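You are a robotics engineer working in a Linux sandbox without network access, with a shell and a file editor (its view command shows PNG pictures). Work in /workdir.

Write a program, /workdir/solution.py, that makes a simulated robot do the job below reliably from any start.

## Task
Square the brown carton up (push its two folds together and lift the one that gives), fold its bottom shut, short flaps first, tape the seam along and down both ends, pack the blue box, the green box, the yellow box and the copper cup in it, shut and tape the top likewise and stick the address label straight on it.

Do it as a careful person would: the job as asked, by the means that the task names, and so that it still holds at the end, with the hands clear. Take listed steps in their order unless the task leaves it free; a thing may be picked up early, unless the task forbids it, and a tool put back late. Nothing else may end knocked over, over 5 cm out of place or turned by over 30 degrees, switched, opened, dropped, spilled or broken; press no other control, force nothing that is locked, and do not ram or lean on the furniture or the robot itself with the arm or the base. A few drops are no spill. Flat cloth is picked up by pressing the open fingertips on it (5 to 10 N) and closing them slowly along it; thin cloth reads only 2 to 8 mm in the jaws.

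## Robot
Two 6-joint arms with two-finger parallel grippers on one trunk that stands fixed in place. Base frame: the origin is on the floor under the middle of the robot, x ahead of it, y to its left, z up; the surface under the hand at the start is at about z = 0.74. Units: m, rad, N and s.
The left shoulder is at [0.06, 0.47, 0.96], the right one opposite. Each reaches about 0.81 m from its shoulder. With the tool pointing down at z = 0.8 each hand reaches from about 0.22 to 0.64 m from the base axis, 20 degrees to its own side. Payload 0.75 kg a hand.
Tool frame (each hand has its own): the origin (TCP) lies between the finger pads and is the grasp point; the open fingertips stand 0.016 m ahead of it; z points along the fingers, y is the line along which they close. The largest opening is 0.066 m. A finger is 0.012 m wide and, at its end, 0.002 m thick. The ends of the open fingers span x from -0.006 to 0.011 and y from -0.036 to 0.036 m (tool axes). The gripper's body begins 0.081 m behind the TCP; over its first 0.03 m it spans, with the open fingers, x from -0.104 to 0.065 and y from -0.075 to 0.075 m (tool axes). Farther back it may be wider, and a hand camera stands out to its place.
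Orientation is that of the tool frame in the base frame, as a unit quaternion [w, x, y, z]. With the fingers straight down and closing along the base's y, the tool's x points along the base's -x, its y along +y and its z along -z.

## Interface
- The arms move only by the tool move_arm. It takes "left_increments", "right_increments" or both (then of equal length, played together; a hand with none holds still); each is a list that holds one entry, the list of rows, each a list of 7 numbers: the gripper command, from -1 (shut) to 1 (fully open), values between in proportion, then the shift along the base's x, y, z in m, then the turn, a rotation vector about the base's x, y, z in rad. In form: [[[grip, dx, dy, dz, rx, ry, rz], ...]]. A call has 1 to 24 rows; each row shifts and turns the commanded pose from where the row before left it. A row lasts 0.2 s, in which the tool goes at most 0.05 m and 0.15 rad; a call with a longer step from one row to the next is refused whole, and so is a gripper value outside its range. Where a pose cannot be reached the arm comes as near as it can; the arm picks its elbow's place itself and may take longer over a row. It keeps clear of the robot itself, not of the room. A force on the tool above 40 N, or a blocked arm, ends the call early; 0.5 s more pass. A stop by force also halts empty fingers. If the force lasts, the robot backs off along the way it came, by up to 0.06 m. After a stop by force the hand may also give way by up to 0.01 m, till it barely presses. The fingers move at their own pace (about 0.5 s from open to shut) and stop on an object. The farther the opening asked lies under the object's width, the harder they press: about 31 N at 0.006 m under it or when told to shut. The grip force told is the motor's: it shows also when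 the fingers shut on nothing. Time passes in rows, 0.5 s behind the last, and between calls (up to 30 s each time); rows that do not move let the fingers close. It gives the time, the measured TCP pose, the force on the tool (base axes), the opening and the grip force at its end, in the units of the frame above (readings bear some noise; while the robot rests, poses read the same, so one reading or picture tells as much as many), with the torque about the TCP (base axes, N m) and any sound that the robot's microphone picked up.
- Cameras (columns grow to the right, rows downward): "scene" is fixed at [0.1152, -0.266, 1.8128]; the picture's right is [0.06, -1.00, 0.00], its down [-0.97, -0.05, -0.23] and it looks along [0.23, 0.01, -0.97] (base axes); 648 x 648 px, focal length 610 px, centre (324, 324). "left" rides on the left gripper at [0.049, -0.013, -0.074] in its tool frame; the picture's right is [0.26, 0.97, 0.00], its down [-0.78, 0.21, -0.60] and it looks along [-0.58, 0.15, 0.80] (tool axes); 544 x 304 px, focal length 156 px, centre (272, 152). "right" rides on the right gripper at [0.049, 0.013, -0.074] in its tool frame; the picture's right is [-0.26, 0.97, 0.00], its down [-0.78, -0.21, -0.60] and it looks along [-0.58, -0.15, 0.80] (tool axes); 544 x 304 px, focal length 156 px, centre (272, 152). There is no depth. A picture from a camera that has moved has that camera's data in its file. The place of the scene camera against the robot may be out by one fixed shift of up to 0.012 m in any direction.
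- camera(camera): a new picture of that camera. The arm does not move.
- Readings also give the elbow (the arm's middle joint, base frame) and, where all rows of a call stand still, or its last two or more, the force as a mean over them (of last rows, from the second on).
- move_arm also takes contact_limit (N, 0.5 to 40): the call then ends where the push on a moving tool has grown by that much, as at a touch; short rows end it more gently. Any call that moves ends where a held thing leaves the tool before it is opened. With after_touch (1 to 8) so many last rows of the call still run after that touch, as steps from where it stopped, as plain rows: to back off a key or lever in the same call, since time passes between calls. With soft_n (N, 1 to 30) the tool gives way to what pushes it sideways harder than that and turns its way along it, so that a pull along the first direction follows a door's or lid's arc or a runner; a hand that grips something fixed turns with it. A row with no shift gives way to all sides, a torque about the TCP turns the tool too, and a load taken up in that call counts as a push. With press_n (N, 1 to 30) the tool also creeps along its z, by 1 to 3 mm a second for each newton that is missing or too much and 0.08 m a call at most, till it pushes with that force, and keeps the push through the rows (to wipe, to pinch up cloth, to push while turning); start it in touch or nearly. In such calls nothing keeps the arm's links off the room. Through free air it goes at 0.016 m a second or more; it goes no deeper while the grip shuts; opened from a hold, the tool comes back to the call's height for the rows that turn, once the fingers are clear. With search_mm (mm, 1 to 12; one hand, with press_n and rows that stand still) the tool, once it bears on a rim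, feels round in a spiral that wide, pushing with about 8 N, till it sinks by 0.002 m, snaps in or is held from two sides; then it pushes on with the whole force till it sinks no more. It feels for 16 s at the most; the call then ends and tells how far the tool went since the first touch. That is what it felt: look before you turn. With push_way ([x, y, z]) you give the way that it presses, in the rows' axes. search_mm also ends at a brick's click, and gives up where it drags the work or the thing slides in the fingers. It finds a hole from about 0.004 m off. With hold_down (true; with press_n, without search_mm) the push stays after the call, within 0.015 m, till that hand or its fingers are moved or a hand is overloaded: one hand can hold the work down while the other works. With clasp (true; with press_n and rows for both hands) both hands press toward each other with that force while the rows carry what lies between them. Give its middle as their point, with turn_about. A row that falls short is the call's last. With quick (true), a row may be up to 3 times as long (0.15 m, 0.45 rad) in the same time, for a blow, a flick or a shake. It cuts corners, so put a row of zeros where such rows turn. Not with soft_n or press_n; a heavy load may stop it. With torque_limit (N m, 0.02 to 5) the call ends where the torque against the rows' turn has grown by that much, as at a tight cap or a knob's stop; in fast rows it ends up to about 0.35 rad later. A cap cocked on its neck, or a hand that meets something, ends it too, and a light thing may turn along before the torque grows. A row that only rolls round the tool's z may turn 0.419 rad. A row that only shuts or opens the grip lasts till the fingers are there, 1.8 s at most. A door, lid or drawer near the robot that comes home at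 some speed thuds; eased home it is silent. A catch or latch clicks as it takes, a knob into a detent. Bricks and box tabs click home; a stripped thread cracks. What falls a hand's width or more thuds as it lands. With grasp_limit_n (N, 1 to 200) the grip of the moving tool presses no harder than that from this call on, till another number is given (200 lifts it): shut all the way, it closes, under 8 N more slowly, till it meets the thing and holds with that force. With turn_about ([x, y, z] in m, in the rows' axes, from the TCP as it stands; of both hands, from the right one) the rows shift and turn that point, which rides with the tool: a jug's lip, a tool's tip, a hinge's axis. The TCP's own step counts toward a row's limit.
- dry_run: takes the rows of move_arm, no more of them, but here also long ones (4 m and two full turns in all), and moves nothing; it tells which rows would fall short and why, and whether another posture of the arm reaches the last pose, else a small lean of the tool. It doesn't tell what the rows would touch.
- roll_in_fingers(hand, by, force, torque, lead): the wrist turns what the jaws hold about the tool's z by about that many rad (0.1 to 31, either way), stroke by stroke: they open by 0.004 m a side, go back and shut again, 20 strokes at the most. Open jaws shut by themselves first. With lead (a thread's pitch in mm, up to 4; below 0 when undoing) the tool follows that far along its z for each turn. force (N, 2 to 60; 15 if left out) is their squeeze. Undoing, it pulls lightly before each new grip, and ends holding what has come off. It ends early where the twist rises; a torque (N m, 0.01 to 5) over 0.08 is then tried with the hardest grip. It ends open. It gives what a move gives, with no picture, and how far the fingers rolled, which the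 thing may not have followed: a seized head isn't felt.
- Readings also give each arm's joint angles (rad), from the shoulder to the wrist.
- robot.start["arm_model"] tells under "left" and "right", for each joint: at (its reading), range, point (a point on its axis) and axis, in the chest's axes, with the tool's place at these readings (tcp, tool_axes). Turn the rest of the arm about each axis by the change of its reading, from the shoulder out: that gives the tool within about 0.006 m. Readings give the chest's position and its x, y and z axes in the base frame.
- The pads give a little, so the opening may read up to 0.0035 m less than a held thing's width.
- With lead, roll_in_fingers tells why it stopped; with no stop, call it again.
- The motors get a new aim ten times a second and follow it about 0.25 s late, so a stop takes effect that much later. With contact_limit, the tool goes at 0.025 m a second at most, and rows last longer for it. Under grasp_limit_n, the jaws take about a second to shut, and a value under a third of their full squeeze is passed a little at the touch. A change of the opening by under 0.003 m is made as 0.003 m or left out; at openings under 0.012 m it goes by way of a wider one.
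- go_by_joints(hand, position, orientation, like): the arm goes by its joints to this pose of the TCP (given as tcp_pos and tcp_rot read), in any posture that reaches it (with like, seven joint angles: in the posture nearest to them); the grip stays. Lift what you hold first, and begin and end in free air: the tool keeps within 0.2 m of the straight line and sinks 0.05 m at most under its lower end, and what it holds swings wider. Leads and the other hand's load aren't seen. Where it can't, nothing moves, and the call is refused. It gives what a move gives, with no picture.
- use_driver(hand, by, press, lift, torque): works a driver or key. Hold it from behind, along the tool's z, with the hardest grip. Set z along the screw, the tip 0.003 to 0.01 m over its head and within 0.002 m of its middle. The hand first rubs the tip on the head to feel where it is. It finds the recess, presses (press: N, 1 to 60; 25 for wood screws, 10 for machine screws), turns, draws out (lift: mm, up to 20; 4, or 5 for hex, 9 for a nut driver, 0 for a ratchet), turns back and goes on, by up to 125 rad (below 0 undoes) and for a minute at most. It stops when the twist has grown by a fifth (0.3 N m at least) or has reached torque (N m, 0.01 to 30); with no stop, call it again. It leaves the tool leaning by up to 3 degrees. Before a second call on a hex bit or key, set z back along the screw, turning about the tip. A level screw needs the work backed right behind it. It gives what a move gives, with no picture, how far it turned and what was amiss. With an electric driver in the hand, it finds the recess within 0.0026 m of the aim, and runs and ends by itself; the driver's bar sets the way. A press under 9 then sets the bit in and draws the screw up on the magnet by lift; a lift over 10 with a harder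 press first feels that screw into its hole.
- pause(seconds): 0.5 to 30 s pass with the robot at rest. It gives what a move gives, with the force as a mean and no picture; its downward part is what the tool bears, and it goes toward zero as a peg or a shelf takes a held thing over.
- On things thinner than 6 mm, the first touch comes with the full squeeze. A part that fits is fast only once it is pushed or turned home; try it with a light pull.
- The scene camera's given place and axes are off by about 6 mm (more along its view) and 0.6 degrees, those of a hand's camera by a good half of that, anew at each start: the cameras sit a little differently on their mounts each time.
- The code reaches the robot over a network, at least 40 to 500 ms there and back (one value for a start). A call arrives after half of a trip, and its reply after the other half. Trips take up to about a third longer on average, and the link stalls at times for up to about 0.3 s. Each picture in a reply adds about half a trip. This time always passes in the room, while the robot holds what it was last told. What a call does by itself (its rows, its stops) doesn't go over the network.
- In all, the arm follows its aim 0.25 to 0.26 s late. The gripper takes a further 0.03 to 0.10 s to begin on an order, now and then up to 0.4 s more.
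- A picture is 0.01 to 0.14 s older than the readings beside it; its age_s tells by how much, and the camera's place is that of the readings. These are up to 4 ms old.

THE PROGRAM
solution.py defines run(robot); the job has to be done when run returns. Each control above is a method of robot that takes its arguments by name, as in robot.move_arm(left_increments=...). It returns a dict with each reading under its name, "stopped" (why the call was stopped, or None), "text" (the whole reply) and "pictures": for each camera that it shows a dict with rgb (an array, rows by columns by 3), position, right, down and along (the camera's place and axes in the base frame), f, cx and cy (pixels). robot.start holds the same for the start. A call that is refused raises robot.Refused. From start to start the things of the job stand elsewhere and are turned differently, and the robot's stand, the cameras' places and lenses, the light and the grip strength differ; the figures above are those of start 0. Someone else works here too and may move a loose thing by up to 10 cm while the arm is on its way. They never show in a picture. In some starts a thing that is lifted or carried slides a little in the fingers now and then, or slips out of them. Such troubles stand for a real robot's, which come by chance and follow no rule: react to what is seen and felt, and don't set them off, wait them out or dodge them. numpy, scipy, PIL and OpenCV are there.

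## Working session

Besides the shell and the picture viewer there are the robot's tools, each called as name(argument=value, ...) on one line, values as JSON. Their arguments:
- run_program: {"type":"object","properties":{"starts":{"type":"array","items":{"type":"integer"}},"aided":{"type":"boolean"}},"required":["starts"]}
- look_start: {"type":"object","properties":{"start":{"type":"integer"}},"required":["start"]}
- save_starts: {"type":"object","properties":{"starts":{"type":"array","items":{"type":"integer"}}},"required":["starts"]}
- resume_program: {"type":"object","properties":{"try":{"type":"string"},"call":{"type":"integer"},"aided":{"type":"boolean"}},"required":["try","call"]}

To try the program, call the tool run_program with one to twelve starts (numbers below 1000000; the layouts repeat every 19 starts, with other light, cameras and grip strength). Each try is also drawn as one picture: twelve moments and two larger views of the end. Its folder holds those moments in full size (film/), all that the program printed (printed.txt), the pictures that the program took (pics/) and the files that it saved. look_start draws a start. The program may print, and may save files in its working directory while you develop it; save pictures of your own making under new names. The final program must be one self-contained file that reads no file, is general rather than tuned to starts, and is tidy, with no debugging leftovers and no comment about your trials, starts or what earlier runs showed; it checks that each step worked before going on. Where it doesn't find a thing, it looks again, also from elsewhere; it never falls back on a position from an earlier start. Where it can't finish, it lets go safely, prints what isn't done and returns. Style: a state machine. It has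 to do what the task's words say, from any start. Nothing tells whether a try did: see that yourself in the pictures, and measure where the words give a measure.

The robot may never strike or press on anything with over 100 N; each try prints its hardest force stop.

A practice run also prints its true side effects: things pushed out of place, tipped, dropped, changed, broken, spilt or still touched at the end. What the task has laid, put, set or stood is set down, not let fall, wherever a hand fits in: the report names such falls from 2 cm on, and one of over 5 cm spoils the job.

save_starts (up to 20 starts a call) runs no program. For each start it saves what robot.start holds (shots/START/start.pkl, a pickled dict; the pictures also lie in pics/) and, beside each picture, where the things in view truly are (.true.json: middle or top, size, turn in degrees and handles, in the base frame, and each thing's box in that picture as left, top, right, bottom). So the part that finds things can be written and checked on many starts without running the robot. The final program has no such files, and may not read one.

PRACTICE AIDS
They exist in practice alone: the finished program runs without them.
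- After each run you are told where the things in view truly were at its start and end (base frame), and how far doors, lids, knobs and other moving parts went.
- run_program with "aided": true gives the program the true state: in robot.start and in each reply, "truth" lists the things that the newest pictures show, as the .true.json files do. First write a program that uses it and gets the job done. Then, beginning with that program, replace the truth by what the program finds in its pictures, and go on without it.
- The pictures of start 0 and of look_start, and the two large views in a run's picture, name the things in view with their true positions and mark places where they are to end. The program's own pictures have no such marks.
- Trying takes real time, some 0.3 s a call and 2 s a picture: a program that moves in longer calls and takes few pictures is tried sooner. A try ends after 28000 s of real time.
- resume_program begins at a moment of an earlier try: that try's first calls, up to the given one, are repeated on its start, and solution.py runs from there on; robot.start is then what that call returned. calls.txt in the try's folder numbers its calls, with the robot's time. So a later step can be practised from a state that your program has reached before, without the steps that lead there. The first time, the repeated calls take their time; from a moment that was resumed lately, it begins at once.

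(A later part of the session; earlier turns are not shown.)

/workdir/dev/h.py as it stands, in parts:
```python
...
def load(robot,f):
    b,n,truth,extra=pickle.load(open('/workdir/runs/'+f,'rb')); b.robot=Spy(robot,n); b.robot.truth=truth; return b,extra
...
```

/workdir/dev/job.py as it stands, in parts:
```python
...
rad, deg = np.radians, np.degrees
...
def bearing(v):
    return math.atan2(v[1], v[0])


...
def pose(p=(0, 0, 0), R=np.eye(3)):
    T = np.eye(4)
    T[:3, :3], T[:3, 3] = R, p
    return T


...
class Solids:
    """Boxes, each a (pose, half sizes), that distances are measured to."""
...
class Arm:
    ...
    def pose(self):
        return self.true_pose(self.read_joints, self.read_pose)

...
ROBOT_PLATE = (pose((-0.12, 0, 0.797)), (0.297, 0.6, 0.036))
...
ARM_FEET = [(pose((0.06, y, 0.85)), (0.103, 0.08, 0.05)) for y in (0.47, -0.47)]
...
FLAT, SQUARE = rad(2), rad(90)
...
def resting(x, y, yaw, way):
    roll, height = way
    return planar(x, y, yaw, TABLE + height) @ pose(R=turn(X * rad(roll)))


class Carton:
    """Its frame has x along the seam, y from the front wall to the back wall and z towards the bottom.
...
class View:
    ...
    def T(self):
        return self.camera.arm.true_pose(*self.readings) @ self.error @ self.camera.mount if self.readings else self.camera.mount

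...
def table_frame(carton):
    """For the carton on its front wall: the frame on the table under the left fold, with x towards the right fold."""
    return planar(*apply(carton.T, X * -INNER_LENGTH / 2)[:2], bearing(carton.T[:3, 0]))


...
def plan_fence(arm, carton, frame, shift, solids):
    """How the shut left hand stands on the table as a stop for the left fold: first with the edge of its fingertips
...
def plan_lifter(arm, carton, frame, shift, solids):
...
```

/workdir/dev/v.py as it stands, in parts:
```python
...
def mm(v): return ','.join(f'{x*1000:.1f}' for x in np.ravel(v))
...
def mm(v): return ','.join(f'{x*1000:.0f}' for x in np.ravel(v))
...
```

resume_program(try="145_start80", call=244, aided=true)

```text
start 80: the program ran to its end; ended at 460 s after 72 calls; force stops 1, the hardest at 40 N; side effects: spares carton right is still touched; spares carton left is still touched; picture: runs/161_start80/film.png
truly, at the start (base frame, m): brown carton middle [0.329, -0.165, 0.742], turned -85.0 degrees; blue box middle [0.546, -0.085, 0.756], turned -82.0 degrees; brown carton inside top [0.285, -0.169, 0.818], turned -85.0 degrees; green box middle [0.438, 0.057, 0.754], turned 76.0 degrees; yellow box middle [0.325, 0.272, 0.752], turned 68.0 degrees; copper cup middle [0.283, 0.028, 0.761], turned -85.0 degrees; address label middle [0.563, 0.154, 0.815], turned -69.0 degrees; brown carton back top flap middle [0.43, -0.307, 0.751], turned to 0.0 degrees (shut 90.0, open 0.0); brown carton back wall middle [0.342, -0.315, 0.751], turned to 178.0 degrees (shut 90.0, open 0.0); brown carton front top flap middle [0.418, -0.158, 0.742], turned to 0.0 degrees (shut 90.0, open 0.0); brown carton back bottom flap middle [0.253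, -0.322, 0.751], turned to 0.0 degrees (shut 90.0, open 0.0); brown carton left top flap middle [0.411, -0.123, 0.748], turned to 0.0 degrees (shut 90.0, open 0.0); brown carton left wall middle [0.326, -0.13, 0.748], turned to 2.0 degrees (shut 90.0, open 0.0); red tape gun middle [0.419, -0.48, 0.769], turned 0.0 degrees; brown carton front bottom flap middle [0.241, -0.173, 0.742], turned to 0.0 degrees (shut 90.0, open 0.0); brown carton left bottom flap middle [0.242, -0.137, 0.748], turned to 0.0 degrees (shut 90.0, open 0.0)
truly, at the end (base frame, m): brown carton middle [0.335, -0.129, 0.747], turned -85.0 degrees; blue box middle [0.346, 0.182, 0.756], turned 179.0 degrees; brown carton inside top [0.291, -0.135, 0.824], turned -85.0 degrees; green box middle [0.488, 0.347, 0.754], turned 120.0 degrees; yellow box middle [0.325, 0.272, 0.752], turned 68.0 degrees; copper cup middle [0.417, 0.276, 0.761], turned -100.0 degrees; address label middle [0.563, 0.154, 0.815], turned -69.0 degrees; brown carton right wall middle [0.348, -0.291, 0.801], turned to 49.2 degrees (shut 90.0, open 0.0); brown carton left wall middle [0.33, -0.069, 0.809], turned to 49.2 degrees (shut 90.0, open 0.0); brown carton back wall middle [0.343, -0.23, 0.862], turned to 130.8 degrees (shut 90.0, open 0.0); brown carton right top flap middle [0.433, -0.284, 0.801], turned to -0.0 degrees (shut 90.0, open 0.0); brown carton right bottom flap middle [0.263, -0.297, 0.801], turned to -0.0 degrees (shut 90.0, open 0.0); brown carton left top flap middle [0.415, -0.062, 0.809], turned to 0.0 degrees (shut 90.0, open 0.0); brown carton back top flap middle [0.432, -0.223, 0.863], turned to 0.0 degrees (shut 90.0, open 0.0); brown carton left bottom flap middle [0.246, -0.075, 0.808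], turned to 0.0 degrees (shut 90.0, open 0.0); brown carton back bottom flap middle [0.254, -0.237, 0.862], turned to 0.0 degrees (shut 90.0, open 0.0)
truly, parts that move: brown carton back top flap turns from 90 (shut) to 0 (open) degrees: 0 at the start, 0 to 0 on the way, 0 at the end; brown carton back wall turns from 90 (shut) to 0 (open) degrees: 178 at the start, 127.3 to 178 on the way, 130.8 at the end; brown carton front top flap turns from 90 (shut) to 0 (open) degrees: 0 at the start, 0 to 0 on the way, 0 at the end; brown carton back bottom flap turns from 90 (shut) to 0 (open) degrees: 0 at the start, 0 to 0 on the way, 0 at the end; brown carton left top flap turns from 90 (shut) to 0 (open) degrees: 0 at the start, 0 to 0 on the way, 0 at the end; brown carton left wall turns from 90 (shut) to 0 (open) degrees: 2 at the start, 2 to 52.8 on the way, 49.2 at the end; brown carton front bottom flap turns from 90 (shut) to 0 (open) degrees: 0 at the start, 0 to 1.5 on the way, 1.3 at the end; brown carton left bottom flap turns from 90 (shut) to 0 (open) degrees: 0 at the start, 0 to 0 on the way, 0 at the end
```

```bash
cd /workdir && head -1 runs/161_start80/log.txt; tail -16 runs/161_start80/log.txt
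```

```text
shift 7,-80,0 fence ['-9,3,52', '-9,3,2', '-8,2,3', '3,2,15', '83,2,15', '43,2,15', '12,7,74'] z 6,-4,-7
19 288 R 315,2,124 F 4,0,-6 | L -11,3,1 F -5,-0,11 | a 47 c 0,0,0 y-85 t0
20 289 R 314,3,126 F 3,-0,-4 | L -7,5,4 F -3,1,9 | a 50 c 0,0,0 y-85 t0
21 291 R 329,1,103 F 4,2,8 | L -7,5,4 F -3,2,9 | a 44 c 0,0,0 y-85 t0
22 292 R 348,0,77 F 3,3,6 | L -7,5,4 F -3,2,10 | a 31 c 0,0,0 y-85 t0
23 294 R 364,-0,52 F -1,2,4 | L -7,5,4 F -4,1,11 | a 18 c 0,0,0 y-85 t0
24 295 R 382,-0,48 F -1,1,5 | L -7,5,4 F -3,1,11 | a 18 c 0,0,0 y-85 t0
25 297 R 364,1,35 F -1,2,4 | L -7,5,4 F -3,1,11 | a 18 c 0,0,0 y-85 t0
26 299 R 351,1,34 F 12,3,3 | L -7,5,4 F -4,1,12 | a 21 c 0,0,0 y-85 t0
27 301 R 345,-3,49 F 6,-2,-5 | L -7,5,4 F -3,-0,10 | a 28 c 0,0,0 y-85 t0
28 303 R 335,0,68 F 6,-3,-2 | L -7,5,4 F -3,1,11 | a 36 c 0,0,0 y-85 t0
29 305 R 322,2,85 F 8,1,-0 | L -7,5,4 F -4,1,11 | a 44 c 0,0,0 y-85 t0
30 310 R 319,2,86 F 7,4,-0 | L -12,-0,12 F 5,10,-15 | a 44 c 0,0,0 y-85 t0
31 312 R 322,6,99 F 19,-2,22 | L 4,9,16 F -16,5,-11 | a 53 c 0,0,0 y-85 t0
  ! 313 move_arm stopped in row 4 (left hand): the force on the tool passed its limit at 40 N (the readings []
32 313 R 326,5,99 F 3,0,1 | L 5,9,8 F 5,5,-4 | a 49 c 0,0,0 y-85 t0
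SB a move was stopped
```

```bash
cd /workdir && cat src/60_turning.py
```

```text
# ---------------------------------------------------------------- moving and turning the carton

CLASP_FORCE = 8
PINCH_OPENING = 0.05


def tilt_of(T):
    return math.acos(np.clip(T[2, 2], -1, 1))


def carton_path(carton, goal, held, hop, late=0.0):
    """Poses of the carton, led by its point held, to the goal. If it is to rest on another face there, the edge
    between the two faces is drawn to its last place while that point rises over it; then it rolls over this edge.
    The share late of the drawing is left for the roll."""
    start = carton.T
    down, new_down = -start[2, :3], -goal[2, :3]
    rolls = abs(down @ new_down) < 0.5
    edge, axis, peak = held, X, 0.0
    if rolls:
        points = corners(carton.shape())
        edge, axis = sum(d * (points @ d).max() for d in (down, new_down)), goal[:3, :3] @ np.cross(new_down, down)
        peak = math.atan2((edge - held) @ new_down, (edge - held) @ down)
    first, last, yaw = apply(start, edge), apply(goal, edge), wrap(bearing(start[:3, 0]) - bearing(goal[:3, 0]))

    def rolled(angle):
        return swung(goal, last, axis * (angle - math.pi / 2)) if rolls else goal

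    path = [start]
    for part in np.linspace(0, 1, 2 + int(max(peak / 0.18, abs(yaw) / 0.25, np.linalg.norm(last - first) / 0.04))):
        to_go = 1 - part ** (2 if rolls else 1)
        path.append(moved(swung(rolled(peak * part), last, Z * yaw * to_go), flat(first - last) * (late + (1 - late) * to_go) + Z * hop))
    if rolls:
        path += [moved(rolled(peak + (math.pi / 2 - peak) * part), flat(first - last) * late * (1 - part) + Z * (hop + (0.003 - hop) * part))
                 for part in (0.25, 0.5, 0.75, 1)]
    return np.array(path + [goal])


def clear_path(carton, path, solids):
    """Least distance between the carton, all along the path, and the solids."""
    return solids.gap([box for T in path[1:] for box in placed(T, carton.shape())])


def flap_grips(arm, carton, flap):
    """Tool poses in the carton's frame that pinch the edge of the long flap with this frame, and their costs."""
    own, grips, costs = Solids(carton.shape()), [], []
    for slant, place, flip in itertools.product(rad(np.arange(-60, 61, 15)), (-0.07, -0.035, 0, 0.035, 0.07), (1, -1)):
        grips.append(flap @ pose((place, 0, FLAP - 0.01), axes(-Z * math.cos(slant) + X * math.sin(slant), y=flip * Y)))
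        costs.append(0.15 * abs(slant) + 3 * abs(place))
    free = arm.hand_gap(np.array(grips), own, PINCH_OPENING) > 0.008
    return np.array(grips)[free], np.array(costs)[free]


def plan_pinch(arm, carton, goal, solids, sides=(1, -1)):
    """How one hand takes a long flap and leads the carton to the goal, and the carton's path; None if it cannot.
    To be stood up, it is taken by its upper flap, which bends outwards under the load."""
    lying, end, plans = carton.way in (ON_FRONT, ON_BACK), carton.upper_end, []
    for side in [int(np.sign(carton.T[2, 1]))] if lying else sides:
        path = carton_path(carton, goal, LONG_HINGE * vec(0, side, end), 0.01 if lying else 0.002)
        if clear_path(carton, path, solids) > 0.004:
            flap = carton.flap(True, end, side) @ pose(R=turn(X * end * rad(-12) * lying))
            grips, costs = flap_grips(arm, carton, flap)
            away = pose(flap[:3, 2] * 0.04)
            choice = arm.choose(np.concatenate([[path[0] @ away], path, [goal @ away]])[None] @ grips[:, None], costs, solids, PINCH_OPENING)
            plans += [(choice, path)] if choice else []
    return max(plans, key=lambda plan: plan[0].score, default=None)


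def pinch_and_lead(bench, arm, choice, goal):
    body = bench.body
    body.reach(arm, choice, PINCH_OPENING, bench.solids())
    bench.confirm(bench.carton)
    body.go({arm: choice.poses[1]}, pace=0.012, fix=2, within=0.0015)
    body.grip(arm, 0)
    if arm.width < 0.0008:
        raise Setback("the flap is not between the fingers")
    bench.carton.last_move = (bench.carton.T, goal)
    for T in choice.poses[2:-1]:
        body.go({arm: T}, pace=0.015, fix=1, within=0.002)
    bench.carton.T = goal
    body.grip(arm, PINCH_OPENING)
    body.go({arm: choice.poses[-1]}, fix=1, within=0.005)


def true_up(bench):
    """Shear the standing tube back to square by one of its long walls; the other stays put on the table."""
    carton, solids = bench.carton, bench.solids(bench.carton)
    skew = X * INNER_WIDTH * math.cos(carton.angle)
    for arm, side in itertools.product(bench.body.arms[::-1], (-1, 1)):
        plan = plan_pinch(arm, carton, carton.T @ pose(-side * skew), solids, [side])
        if plan:
            pinch_and_lead(bench, arm, plan[0], carton.T @ pose(skew * (side < 0)))
            carton.angle = SQUARE
            return
    raise Setback("the carton stands askew")


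def clasp_grips(arm, carton, held):
    """Tool poses in the carton's frame that press on an end wall in line with the point held, and their costs.
    The edge of one pad does the pressing, since only the pads grip; the other finger reaches past the wall's rim."""
    own, wall = Solids(carton.shape()), carton.wall(False, np.sign(carton.T[1, 0] * arm.shoulder[1]))
    out, spot = wall[:3, 1], apply(wall, Y * CARD / 2) + held
    grips, costs = [], []
    for round_, skew, slant, finger in itertools.product(rad(np.arange(0, 360, 15)), rad([22, 32, 42]), rad([-20, 0, 20]), (1, -1)):
        rim = turn(out * round_) @ Z
        R = axes(-out * math.cos(skew) - rim * math.sin(skew), y=finger * (out * math.sin(skew) - rim * math.cos(skew))) @ turn(Y * slant)
        pad = FINGERTIP + vec(-0.006 * np.sign(round(R[:, 0] @ out, 3)), finger * FULL_OPENING / 2, 0)
        grips.append(pose(spot - R @ pad, R))
        past = [apply(swung(grips[-1], spot, out * lag), pad * vec(1, -1, 1)) for lag in rad([-15, 15])]
        costs.append(0.3 * abs(slant) + 0.3 * abs(skew - rad(32)) if own.distance(np.array(past)).min() > 0.016 else np.inf)
    free = (arm.hand_gap(np.array(grips), own, FULL_OPENING) > 0.008) & np.isfinite(costs)
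    return np.array(grips)[free], np.array(costs)[free], out


def plan_clasp(arm, grips, path, solids):
    """How one hand keeps to one of its clasp grips all along the carton's path."""
    grips, costs, out = grips
    apart = pose(out * 0.045)
    return arm.choose(np.concatenate([[path[0] @ apart], path, [path[-1] @ apart]])[None] @ grips[:, None], costs, solids, FULL_OPENING)


def clasp_and_lead(bench, plan, path):
    body, carton = bench.body, bench.carton

    def outwards(arm, T):
        return T[:3, 0] * np.sign(T[1, 0] * arm.shoulder[1])

    for arm, choice in plan.items():
        body.reach(arm, choice, FULL_OPENING, bench.solids())
    bench.confirm(carton)
    for gap, pace in ((0.015, 0.015), (0.003, 0.005)):
        body.go({arm: moved(choice.poses[1], gap * outwards(arm, path[0])) for arm, choice in plan.items()}, pace=pace, fix=2, within=0.002)
    carton.last_move, T = (path[0], path[-1]), path[0]
    try:
        body.play({arm: np.tile(arm.aim, (8, 1, 1)) for arm in plan}, press_n=CLASP_FORCE, clasp=True)
        body.clasp({arm: choice.poses[2] for arm, choice in plan.items()}, CLASP_FORCE, 0.0025)
        for i, T in enumerate(path[2:], 3):
            for half in (0, 1):
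                body.clasp({arm: between(*choice.poses[i - 1:i + 1], 2)[half] for arm, choice in plan.items()}, CLASP_FORCE, 0.005)
            if rad(20) < tilt_of(T) < rad(60) and tilt_of(bench.seen_near(T)) < tilt_of(T) - rad(17):
                raise Setback("the carton has slipped between the hands")
        carton.T = path[-1]
    finally:
        body.rebase(*plan)
        body.shift({arm: outwards(arm, T) * 0.045 for arm in plan}, pace=0.005)
    body.go({arm: choice.poses[-1] for arm, choice in plan.items()}, pace=0.01, fix=2, within=0.004)


def swept(carton, path, plan):
    """The boxes that the carton and the arms take up on their way."""
    return ([box for T in path for box in placed(T, carton.shape())]
            + [box for arm, choice in plan.items() for q in choice.joints for box in arm.boxes(q)])


def lay_on_side(bench):
    """Roll the carton, between both hands, from its legs onto a long wall, with its open end towards the robot."""
    body, carton, solids = bench.body, bench.carton, bench.solids(bench.carton, *bench.items)
    now, goals, best = bearing(carton.T[:3, 0]), [], (0, None)
    for x, y, yaw in itertools.product(np.arange(0.33, 0.5, 0.02), np.arange(-0.26, -0.11, 0.03), rad([-45, -55, -65, -75, -88])):
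        both = [resting(x, y, now + wrap(yaw - now, math.pi), way) for way in (ON_FRONT, ON_BACK)]
        goals.append(max(both, key=lambda T: T[0, 2]))
    goals.sort(key=lambda T: np.linalg.norm(T[:2, 3] - carton.T[:2, 3]) + 0.1 * abs(wrap(bearing(T[:3, 0]) - now)))
    held = goals[0][2, :3] * 0.045 + carton.T[2, :3] * 0.022
    grips = {arm: clasp_grips(arm, carton, held) for arm in body.arms}
    for late, goal in itertools.product((0, 0.3, 0.55), goals):
        if best[0] > (0.3 if late else 0.6):
            break
        path, lying = carton_path(carton, goal, held, 0.008, late), carton.as_if(goal)
        room = clear_path(carton, path, solids)
        fallen_back = min(apply(T, -Z * BOTTOM_UP[1])[0] for T in path if tilt_of(T) < rad(36))
        if room < 0.004 or fallen_back < bench.near_edge + 0.03 or corners(lying.boxes())[:, 0].min() < bench.near_edge - 0.03:
            continue
        plan = {body.left: plan_clasp(body.left, grips[body.left], path, solids)}
        if least_score(plan.values()) > best[0]:
            plan[body.right] = plan_clasp(body.right, grips[body.right], path, solids)
        score = min(least_score(plan.values()), room / 0.02)
        if score > best[0] and any(plan_pinch(body.right, lying, T, solids) for T in standing_near(lying, UPRIGHT)):
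            best = (score, (path, plan))
    if best[1] is None:
        raise Setback("there is no room to turn the carton over")
    path, plan = best[1]
    if not clear_one(bench, swept(carton, path, plan)):
        clasp_and_lead(bench, plan, path)


def standing_near(carton, way):
    """Poses near by in which the lying carton could be stood up."""
    x, y = carton.T[:2, 3]
    return [resting(x + dx, y + dy, bearing(carton.T[:3, 0]) + spin, way)
            for dx, dy, spin in itertools.product((-0.03, 0, -0.06, 0.03, 0.06), (0, -0.04, 0.04), rad([0, 20, -20])) if x + dx > 0.33]


def best_places(bench, way, yaws, worth):
    """Poses in which the carton could rest that way with its seam at the yaws (degrees), and their worth.
    The best come first: those that are near and amid other good ones."""
    carton, solids = bench.carton, bench.solids(bench.carton, *bench.items)
    now = bearing(carton.T[:3, 0])
    spans = np.arange(max(0.32, bench.near_edge + 0.08), 0.5, 0.02), np.arange(-0.3, -0.05, 0.02), rad(yaws)
    poses = [resting(x, y, now + wrap(yaw - now, math.pi), way) for x, y, yaw in itertools.product(*spans)]
    scores = np.array([max(worth(carton.as_if(T), solids), 0) if solids.gap(placed(T, carton.shape())) > 0.012 else 0 for T in poses])
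    around = uniform_filter(scores.reshape([len(span) for span in spans]), 3, mode=("constant", "constant", "nearest")).ravel()
    rank = np.minimum(scores, around) - np.array([np.linalg.norm(T[:2, 3] - carton.T[:2, 3]) for T in poses]) / 2
    return [(scores[i], poses[i]) for i in np.argsort(-rank) if scores[i] > 0]


def bring(bench, way, yaws, worth):
    """True if the carton rests that way where worth(carton, solids) is good enough; if not, take a step towards that."""
    body, carton, solids = bench.body, bench.carton, bench.solids(bench.carton, *bench.items)
    present = worth(carton, solids) if carton.way == way else -np.inf
    if present > 0.45:
        return True
    if {carton.way, way} == {BOTTOM_UP, UPRIGHT}:
        lay_on_side(bench)
        return False
    anywhere = [(0, T) for T in standing_near(carton, way) if carton.way != way]
    for score, goal in best_places(bench, way, yaws, worth) + anywhere:
        if present > max(score - 0.2, 0):
            return True
        if carton.shut:
            if slide(bench, body.right, carton, goal):
                return False
            continue
        for arm in (body.right, body.left):
            plan = plan_pinch(arm, carton, goal, solids)
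            if plan and plan[0].score > 0.3:
                choice, path = plan
                if not clear_one(bench, swept(carton, path, {arm: choice})):
                    pinch_and_lead(bench, arm, choice, goal)
                return False
    raise Setback("the carton cannot be brought to a place to work at")
```

```bash
cd /workdir && sed -n 1,135p src/40_things.py
```

```text
# ---------------------------------------------------------------- things

# A colour: its bounds in hue, saturation and brightness (the table has 1), and the mix of red, green and blue
# that drops at the edge of something that has it.
Tint = namedtuple("Tint", "low high mix")
BROWN = Tint((18, 0.22, 0.12), (42, 1, 2), (1, 0, -1))
ORANGE = Tint((20, 0.55, 0.15), (42, 1, 2), (1, 0, -1))
COPPER = Tint((2, 0.2, 0.2), (27, 1, 2), (1.5, -1, -0.5))
RED = Tint((-20, 0.45, 0.2), (12, 1, 2), (1, -1, 0))
YELLOW = Tint((41, 0.35, 0.25), (62, 1, 2), (0.5, 0.5, -1))
SHADED_YELLOW = YELLOW._replace(low=(34, 0.38, 0.25))
GREEN = Tint((85, 0.18, 0.15), (165, 1, 2), (-1, 2, -1))
BLUE = Tint((190, 0.3, 0.15), (235, 1, 2), (-1, 0, 1))
WHITE = Tint((-60, 0, 0.68), (300, 0.16, 2), (0.3, 0.3, 0.3))
DARK = Tint((-60, 0, 0), (300, 0.33, 0.5), (-0.3, -0.3, -0.3))

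# What a thing looks like is given in parts: a unit shape, the matrix that sizes and places it, and a colour.
Part = namedtuple("Part", "hull M tint")
CUBE = ConvexHull(list(itertools.product((1, -1), repeat=3)))
DRUM, BOWL = (ConvexHull([heading(angle) * (1 if z > 0 else foot) + Z * z for angle in rad(np.arange(0, 360, 15)) for z in (1, -1)])
              for foot in (1, 0.82))


def part(T, half, tint=None, hull=CUBE):
    return Part(hull, T * np.append(half, 1), tint)


def corners(boxes):
    return np.concatenate([apply(T, CUBE.points * half) for T, half in boxes])


ROBOT_PLATE = (pose((-0.12, 0, 0.797)), (0.297, 0.6, 0.036))
ROBOT_POST = (pose((-0.29, 0, 1.2)), (0.09, 0.08, 0.5))
ARM_FEET = [(pose((0.06, y, 0.85)), (0.103, 0.08, 0.05)) for y in (0.47, -0.47)]


class Thing:
    """Something that stands on the table, as a box with x along its length. T is None till it has been seen."""

    yaws, least_match = range(0, 180, 10), 0.12

    def __init__(self, name, size, tint=None, round_=False):
        self.name, self.half, self.tint, self.round = name, np.array(size) / 2, tint, round_
        self.T, self.missed = None, False

    def at(self, x, y, yaw, floor=TABLE):
        return planar(x, y, yaw, floor + self.half[2])

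    def guesses(self, x, y):
        """The poses that a search for it tries at a place."""
        return [self.at(x, y, yaw) for yaw in rad(self.yaws)]

    def boxes(self):
        return [(self.T, self.half)]

    def parts(self):
        return [part(self.T, self.half, self.tint, BOWL if self.round else CUBE)]

    @property
    def top(self):
        """The middle of its upper side, in its own frame."""
        return Z * self.half[2]


def make_items():
    return [Thing("blue box", (0.105, 0.042, 0.032), BLUE), Thing("green box", (0.07, 0.052, 0.028), GREEN),
            Thing("yellow box", (0.06, 0.036, 0.024), YELLOW), Thing("copper cup", (0.052, 0.052, 0.042), COPPER, round_=True)]


LABEL_HALF = vec(0.057, 0.038, 0.0002)


class Feeder(Thing):
    """The label feeder; the label lies on top and stands out over its edge along x."""

    yaws, least_match = range(100, 260, 8), 0.5

    def __init__(self):
        super().__init__("label feeder", (0.118, 0.12, 0.075), DARK)

    @property
    def label(self):
        return self.T @ pose((0.026, 0, self.half[2]))

    def parts(self):
        return [part(self.T @ pose((-0.004, 0, 0)), (0.054, 0.0595, self.half[2]), DARK), part(self.label, LABEL_HALF, WHITE)]


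HANDLE, ROLL, ROLLER = vec(-0.0885, -0.0163, 0), vec(0.037, 0.0085, 0), vec(0.1415, -0.0505, 0)
HANDLE_HALF, ROLL_HALF, ROLLER_HALF = vec(0.0645, 0.01, 0.0145), vec(0.054, 0.054, 0.024), vec(0.012, 0.012, 0.026)


class Gun(Thing):
    """The tape gun; x points from its handle to its nose and z along the roll's axis."""

    yaws, least_match = range(-90, 90, 5), 0.6

    def __init__(self):
        super().__init__("tape gun", (0.307, 0.125, 0.058))
        self.home = self.hold = None

    def boxes(self):
        return placed(self.T, [(pose(HANDLE), HANDLE_HALF), (pose(ROLL), ROLL_HALF + Z * 0.005),
                               (pose((0.12, -0.035, 0)), vec(0.034, 0.028, 0.029))])

    def parts(self):
        return [part(self.T @ pose(HANDLE), HANDLE_HALF, RED), part(self.T @ pose(ROLL), ROLL_HALF, ORANGE, DRUM)]


class Leaflet(Thing):
    """The leaning leaflet, known by its two lowest pictures; its frame is in the middle of its foot."""

    yaws, least_match = range(-12, 13, 3), 0.25
    SHEET = pose(R=turn(Y * rad(24)))

    def __init__(self):
        super().__init__("leaflet", (0, 0.42, 0))

    def boxes(self):
        return [(self.T @ self.SHEET @ pose((0.05, 0, 0.15)), vec(0.055, 0.215, 0.155))]

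    def parts(self):
        return [part(self.T @ self.SHEET @ pose((0, y, 0.051)), (0.001, 0.047, 0.035), BROWN) for y in (0.102, -0.1)]


FINGER_END = ConvexHull([(x, y, z) for z, xs, ys in ((0.016, (-0.0026, 0.0075), (0.0006, 0.0024)),
                                                     (-0.012, (-0.0078, 0.0135), (0.0006, 0.0135))) for x in xs for y in ys])


class Fingers:
    """The ends of a hand's fingers as they stand now."""

    def __init__(self, arm):
        self.ends = [part(arm.pose @ pose(Y * side * arm.width / 2), (1, side, 1), DARK, FINGER_END) for side in (1, -1)]
```

```bash
cd /workdir && ls dev tools shots | tr '\n' ' '; grep -n "^def " dev/v.py; sed -n 135,243p src/40_things.py
```

```text
dev: __pycache__ cal1.pkl cal1.py cal2.py fitj.py h.py job.py job_old.py kin.py layouts.pkl layouts.py layouts_sq.pkl lib.py t.py v.py virtual.py vis.py  shots: 0 1 10 11 12 13 14 15 16 17 18 2 3 4 5 6 7 8 9  tools: __pycache__ build.py crop.py dj.py holds.py lay.py laypic.py mont.py moved.py py sil.py sm sub.py top.py vall 6:def mm(v): return ','.join(f'{x*1000:.1f}' for x in np.ravel(v))
7:def draw(view,things,scale=2,reach=3,others=()):
14:def views_of(D):
20:def terr(t,Tt):
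25:def true_things(Tt):
39:def mm(v): return ','.join(f'{x*1000:.0f}' for x in np.ravel(v))
40:def why(arm,path,solids,opening=None,load=NO_LOAD,fl=False):
43:def off(run,n):
46:def vj(s,k): return pickle.load(open(f'/tmp/vj_{s}_{k}.pkl','rb'))
47:def desc(w): print(' '.join(f"{t.name[:4]}({mm(t.T[:2,3])};{deg(bearing(t.T[:3,0])):.0f})" for t in w.known()),'edge',mm([w.near_edge]))
48:def cd(c): return f"({mm(c.T[:2,3])};{deg(bearing(c.T[:3,0])):.0f};way{c.way[0]};a{deg(c.angle):.0f})"
49:def sb(run,n):
52:def ctruth(truth): return [(k[13:],mm(t['centre']),t.get('yaw'),t.get('tilt')) for k,t in truth.items() if k=='brown carton' or 'wall' in k]

    def parts(self):
        return self.ends


CARD, FLAP = 0.0034, 0.075
INNER_LENGTH, INNER_WIDTH = 0.22, 0.15
HALF_LENGTH, HALF_WIDTH, HALF_HEIGHT = INNER_LENGTH / 2 + CARD, INNER_WIDTH / 2 + CARD, 0.05
SHORT_HINGE, LONG_HINGE = vec(0.112, 0, 0.0475), vec(0, 0.0765, 0.0515)
BOTTOM, TOP = 1, -1
FLAPS = list(itertools.product((BOTTOM, TOP), (1, -1)))
FLAT, SQUARE = rad(2), rad(90)
# How the carton rests: its roll about the seam, and the height of its middle over the table.
WAYS = BOTTOM_UP, ON_FRONT, UPRIGHT, ON_BACK = (0, 0.1265), (90, HALF_WIDTH), (180, 0.052), (-90, HALF_WIDTH)


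def resting(x, y, yaw, way):
    roll, height = way
    return planar(x, y, yaw, TABLE + height) @ pose(R=turn(X * rad(roll)))


class Carton:
    """Its frame has x along the seam, y from the front wall to the back wall and z towards the bottom.
    The front wall keeps its place in that frame when the angle at the corners changes."""

    name, least_match, last_move = "carton", 0.4, ()

    def __init__(self, T=None, angle=SQUARE):
        self.T, self.angle, self.rigid = T, angle, False
        self.short = dict.fromkeys(FLAPS, 0.0)
        self.long = dict.fromkeys(FLAPS, 0.0)

    def guesses(self, x, y):
        if self.angle < rad(60):
            return [resting(x, y, yaw, ON_FRONT) for yaw in rad(range(-160, -20, 4))]
        return [resting(x, y, bearing(self.T[:3, 0]) + spin, self.way) for spin in rad(range(-80, 91, 10))]

    @property
    def least_bend(self):
        """Of the two upper long flaps."""
        return min(self.long[self.upper_end, side] for side in (1, -1))

    @property
    def shut(self):
        return self.least_bend > rad(75)

    @property
    def way(self):
        roll = math.atan2(self.T[2, 1], self.T[2, 2])
        return min(WAYS, key=lambda way: abs(wrap(rad(way[0]) - roll)))

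    @property
    def upper_end(self):
        """The end that is up or, if the carton lies, the one that is to come up."""
        return TOP if self.way == UPRIGHT or self.way != BOTTOM_UP and self.rigid else BOTTOM

    @property
    def seam_frame(self):
        """Frame in the middle of the upper opening, with x along the seam, away from the left arm."""
        x, y, z = apply(self.T, (heading(self.angle) - Y) * INNER_WIDTH / 2 + Z * LONG_HINGE * self.upper_end)
        return planar(x, y, wrap(bearing(self.T[:3, 0]) + rad(40), math.pi) - rad(40), z)

    @property
    def top(self):
        if self.shut:
            return Z * self.upper_end * (LONG_HINGE[2] + CARD / 2)
        return apply(self.wall(True, 1), (-0.07 * math.cos(self.angle), CARD / 2, 0))

    def set_flaps(self, flaps, angle):
        for side in (1, -1):
            flaps[self.upper_end, side] = angle

    def wall(self, long, side):
        """Frame in the middle of a wall, with x along it and y out of the carton."""
        across = heading(self.angle)
        middle = (across - Y) * INNER_WIDTH / 2 + side * (across * INNER_WIDTH if long else X * INNER_LENGTH) / 2
        out = side * (Y if long else np.cross(across, Z))
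        return pose(middle + out * CARD / 2, axes(Z, y=out))

    def flap(self, long, end, side):
        """Frame in the middle of a flap's hinge, with x along it and z towards its free edge."""
        angle, hinge = (self.long[end, side], LONG_HINGE) if long else (self.short[end, side], SHORT_HINGE)
        return self.wall(long, side) @ pose(Z * hinge[2] * end, turn(X * (angle if end == BOTTOM else math.pi - angle)))

    def shape(self):
        """Walls and flaps as boxes in the carton's frame."""
        boxes = []
        for long, side in itertools.product((True, False), (1, -1)):
            half = (INNER_LENGTH if long else INNER_WIDTH) / 2
            boxes.append((self.wall(long, side), vec(half, CARD / 2, HALF_HEIGHT)))
            boxes += [(self.flap(long, end, side) @ pose(Z * FLAP / 2), vec(half - 0.002, CARD / 2, FLAP / 2)) for end in (BOTTOM, TOP)]
        return boxes

    def boxes(self):
        return placed(self.T, self.shape())

    def parts(self):
        return [part(T, half, BROWN) for T, half in self.boxes()]

    def with_flaps(self, long, near, far):
        """A copy whose upper long or short flaps stand at these angles."""
        other = self.as_if()
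        (other.long if long else other.short).update({(self.upper_end, -1): near, (self.upper_end, 1): far})
        return other

    def as_if(self, T=None, angle=None):
        other = copy.deepcopy(self)
        other.T, other.angle = self.T if T is None else T, angle or self.angle
        return other
```

```bash
cd /workdir && cat dev/layouts.py | head -30; sed -n 25,47p dev/v.py; nproc; tools/py - <<'E'
import pickle
from v import *
L=pickle.load(open('/workdir/dev/layouts.pkl','rb')); print(type(L),len(L)); x=L[0] if isinstance(L,(list,dict)) else L; print(type(x), str(x)[:300])
E
```

```text
from v import *
import json,glob
EDGE={1:.23,2:.235,7:.225,14:.24,16:.28}
def truth_of(s):
    Tt={}
    for f in glob.glob(f'/workdir/shots/{s}/pics/*.true.json'):
        j=json.load(open(f))
        for t in (j if isinstance(j,list) else j['things']): Tt[t['name']]=t
    for f in glob.glob('/workdir/runs/*/ck_s.pkl')+glob.glob('/workdir/runs/079*/data.pkl'):
        if int(f.split('start')[1].split('/')[0])%19==s:
            d=pickle.load(open(f,'rb')); Tt.update(d['truth'] if isinstance(d,dict) else d[2])
    return Tt
class Fake:
    def __init__(s,start): s.start=start
def bench(s):
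    Tt=truth_of(s); b=Body(Fake(pickle.load(open(f'/workdir/shots/{s}/start.pkl','rb')))); w=Bench(b); w.unknown=[]; w.near_edge=EDGE.get(s,.2)
    w.area=(GRID[...,0]>w.near_edge-.02)&(GRID[...,0]<.75)&(GRID[...,1]<.45)
    for a in b.arms: a.read_joints=HOMES[0].copy(); a.read_pose=a.reading(HOMES[0]); b.rebase(a)
    if 'brown carton' not in Tt:
        f=Tt.get('brown carton left top flap') or Tt['brown carton back top flap']; yaw=bearing(-vec(*f['axis'])) if f['axis'][1]>0 else bearing(vec(*f['axis']))
        Tt['brown carton']=dict(centre=list(vec(*Tt['brown carton left wall']['centre'])+heading(yaw)*.035),yaw=deg(yaw))
    miss=[n for n in('red tape gun','label feeder','leaflet') if n not in Tt]
    for n in miss: Tt[n]=dict(centre=[.45,-.9 if 'gun' in n else .9,0],yaw=0)
    w.carton,w.items,w.feeder,w.gun=true_things(Tt); t=Tt['leaflet']; LT=planar(*t['centre'][:2],rad(t['yaw']+90))@pose(X*-.0965)
    b.note(b.robot.start); V=[View(w.cameras[a],b.robot.start['pictures'][w.cameras[a].name],[ROBOT_PLATE]+[x for o in b.arms if o is not a for x in o.boxes()]) for a in(None,*b.arms)]
    w.find_table(V[0]); ok=w.search(w.leaflet,V[0]); msg=f"{s} edge {w.near_edge:.3f} leaflet {ok and mm(w.leaflet.T[:2,3])} true {mm(LT[:2,3])}"
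    if 'leaflet' not in miss: w.leaflet.T=LT
    for n,t in(('red tape gun',w.gun),('label feeder',w.feeder)):
        if n in miss: t.T=None; r=[v.search(t,t.guesses(.4,-.5 if 'gun' in n else .2),w.area,[]) for v in V[:1]]; msg+=f' {n} {r[0]:.2f} {mm(t.T[:2,3])}'
    if s in(8,10,15,17,18): w.gun.T=w.gun.at(*{8:(.43,-.48),10:(.43,-.47),15:(.41,-.47),17:(.46,-.51),18:(.5,-.5)}[s],0)
def true_things(Tt):
    c=Tt['brown carton']; P={n:vec(*t['centre']) for n,t in Tt.items() if 'centre' in t}
    y0=rad(c['yaw']); C=Carton(angle=FLAT); C.T=resting(*c["centre"][:2],y0,ON_FRONT)
    nm={'brown carton':C.wall(True,-1),'brown carton back wall':C.wall(True,1),'brown carton left wall':C.wall(False,-1),'brown carton right wall':C.wall(False,1)}
    for w,l,s in(('front',1,-1),('back',1,1),('left',0,-1),('right',0,1)):
        for e,en in((BOTTOM,'bottom'),(TOP,'top')): nm[f'brown carton {w} {en} flap']=C.flap(bool(l),e,s)@pose(Z*FLAP/2)
    A=np.array([(C.T@T)[:3,3] for n,T in nm.items() if n in P]); B=np.array([P[n] for n in nm if n in P])
    a,b=A-A.mean(0),B-B.mean(0); th=math.atan2(np.cross(a,b)[:,2].sum(),(a*b)[:,:2].sum())
    C.T=moved(swung(C.T,A.mean(0),Z*th),flat(B.mean(0)-A.mean(0))); C.res=apply(np.linalg.inv(C.T),B)-np.array([T[:3,3] for n,T in nm.items() if n in P])
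    items=make_items()
    for i in items: i.T=i.at(*Tt[i.name]['centre'][:2],rad(Tt[i.name]['yaw']))
    F=Feeder(); t=Tt['label feeder']; F.T=F.at(*t['centre'][:2],rad(t['yaw']-90))
    G=Gun(); t=Tt['red tape gun']; G.T=G.at(*t['centre'][:2],rad(t['yaw']))
    return C,items,F,G
def mm(v): return ','.join(f'{x*1000:.0f}' for x in np.ravel(v))
def why(arm,path,solids,opening=None,load=NO_LOAD,fl=False):
    q,sp=arm.inverse(np.array(path),fl); q=np.unwrap(q,axis=0); g=arm.clearance(q,solids,opening,load)
    print(' spare',mm(sp),'\n gap',mm(g)); [print(f' q{i+1}',','.join(f'{v:.0f}' for v in deg(q[:,i]))) for i in(3,4,5)]
def off(run,n):
    import glob,pickle
    return pickle.load(open(glob.glob(f'/workdir/runs/{run}*/ck_{n}.pkl')[0],'rb'))[0]
def vj(s,k): return pickle.load(open(f'/tmp/vj_{s}_{k}.pkl','rb'))
def desc(w): print(' '.join(f"{t.name[:4]}({mm(t.T[:2,3])};{deg(bearing(t.T[:3,0])):.0f})" for t in w.known()),'edge',mm([w.near_edge]))
2
<class 'list'> 19
<class 'job.Bench'> <job.Bench object at 0x7ff5fca41400>
```

```bash
cd /workdir && cat > /tmp/sq1.py <<'E'
import pickle,time
from v import *
import job as J
L=pickle.load(open('/workdir/dev/layouts.pkl','rb'))
w=L[0]; b=w.body; S=Solids([ROBOT_PLATE]+ARM_FEET)
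for a in b.arms: vars(a).setdefault('held',None)
t=time.time()
for yaw in range(-120,-49,10):
    print('yaw',yaw)
    for x in (.31,.34,.37,.40,.43,.46):
        row=''
        for y in np.arange(-.30,.03,.03):
            C=Carton(resting(x,y,rad(yaw),ON_FRONT),FLAT); best=-1
            for aside in(0,-.035):
                fr=table_frame(C)@pose(Y*aside)
                l=plan_lifter(b.right,C,fr,0*X,S); f=l and plan_fence(b.left,C,fr,0*X,S)
                if l and f: best=max(best,min(l.score-.25,f.score+3*abs(aside)))
            row+='.' if best<-.2 else '-' if best<0 else str(min(int(best*10),9))
        print('  ',x,row,end='')
    print()
print(time.time()-t)
for s,w in enumerate(L):
    print(s,' '.join(f"{t.name[:4]}({mm(t.T[:2,3])};{deg(bearing(t.T[:3,0])):.0f})" for t in (w.carton,w.feeder,w.gun)),'edge',mm([w.near_edge]))
E
tools/py /tmp/sq1.py
```

```text
yaw -120
   0.31 ...........   0.34 ...........   0.37 ...........   0.4 ...........   0.43 .......0...   0.46 ......-0-11
yaw -110
   0.31 ...........   0.34 ...-210....   0.37 ...02221111   0.4 ....2223332   0.43 ....-233344   0.46 .....024444
yaw -100
   0.31 ..134432222   0.34 ..254444444   0.37 ...35544444   0.4 ...14555555   0.43 ....2555555   0.46 ....-355555
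yaw -90
   0.31 ..244222222   0.34 ..344444444   0.37 ...54444444   0.4 ...35444444   0.43 ...04554444   0.46 ....2555555
yaw -80
   0.31 ..122221112   0.34 ..222222222   0.37 ..-42222222   0.4 ...24222222   0.43 ...13444444   0.46 ....3444444
yaw -70
   0.31 ..0........   0.34 ..-21......   0.37 ...2211...1   0.4 ...12221111   0.43 ....2222222   0.46 ....2222222
yaw -60
   0.31 ...........   0.34 ..-........   0.37 ...........   0.4 ...01......   0.43 ....22.....   0.46 ....-211...
yaw -50
   0.31 ...........   0.34 ...........   0.37 ...........   0.4 ...........   0.43 ....211....   0.46 ....-422...
10.136597871780396
0 cart(371,-263;-80) labe(551,76;176) tape(397,-602;6) edge 184
1 cart(391,-144;-94) labe(556,211;-167) tape(556,-510;-5) edge 232
2 cart(420,-125;-90) labe(546,185;-180) tape(449,-511;2) edge 224
3 cart(371,-148;-79) labe(529,221;-167) tape(416,-510;20) edge 184
4 cart(329,-165;-85) labe(587,163;-159) tape(412,-482;-5) edge 176
5 cart(388,-102;-83) labe(541,199;-146) tape(364,-450;5) edge 188
6 cart(404,-76;-85) labe(426,305;177) tape(375,-423;1) edge 200
7 cart(378,-188;-98) labe(435,39;-146) tape(452,-546;-20) edge 228
8 cart(370,-125;-90) labe(496,185;-180) tape(430,-480;0) edge 184
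9 cart(333,-102;-105) labe(566,186;169) tape(369,-511;7) edge 184
10 cart(370,-125;-90) labe(496,185;-180) tape(430,-470;0) edge 176
11 cart(329,-91;-60) labe(468,234;162) tape(491,-496;12) edge 208
12 cart(324,-210;-83) labe(464,151;-166) tape(396,-566;25) edge 184
13 cart(427,-154;-124) labe(514,197;-168) tape(456,-478;15) edge 200
14 cart(335,-159;-84) labe(567,164;169) tape(436,-514;-5) edge 240
15 cart(340,-86;-80) labe(504,239;-180) tape(410,-470;0) edge 200
16 cart(536,-236;-99) labe(608,118;180) tape(488,-678;15) edge 280
17 cart(371,-166;-119) labe(557,139;177) tape(460,-510;0) edge 192
18 cart(410,-181;-74) labe(489,157;161) tape(500,-500;0) edge 196
```

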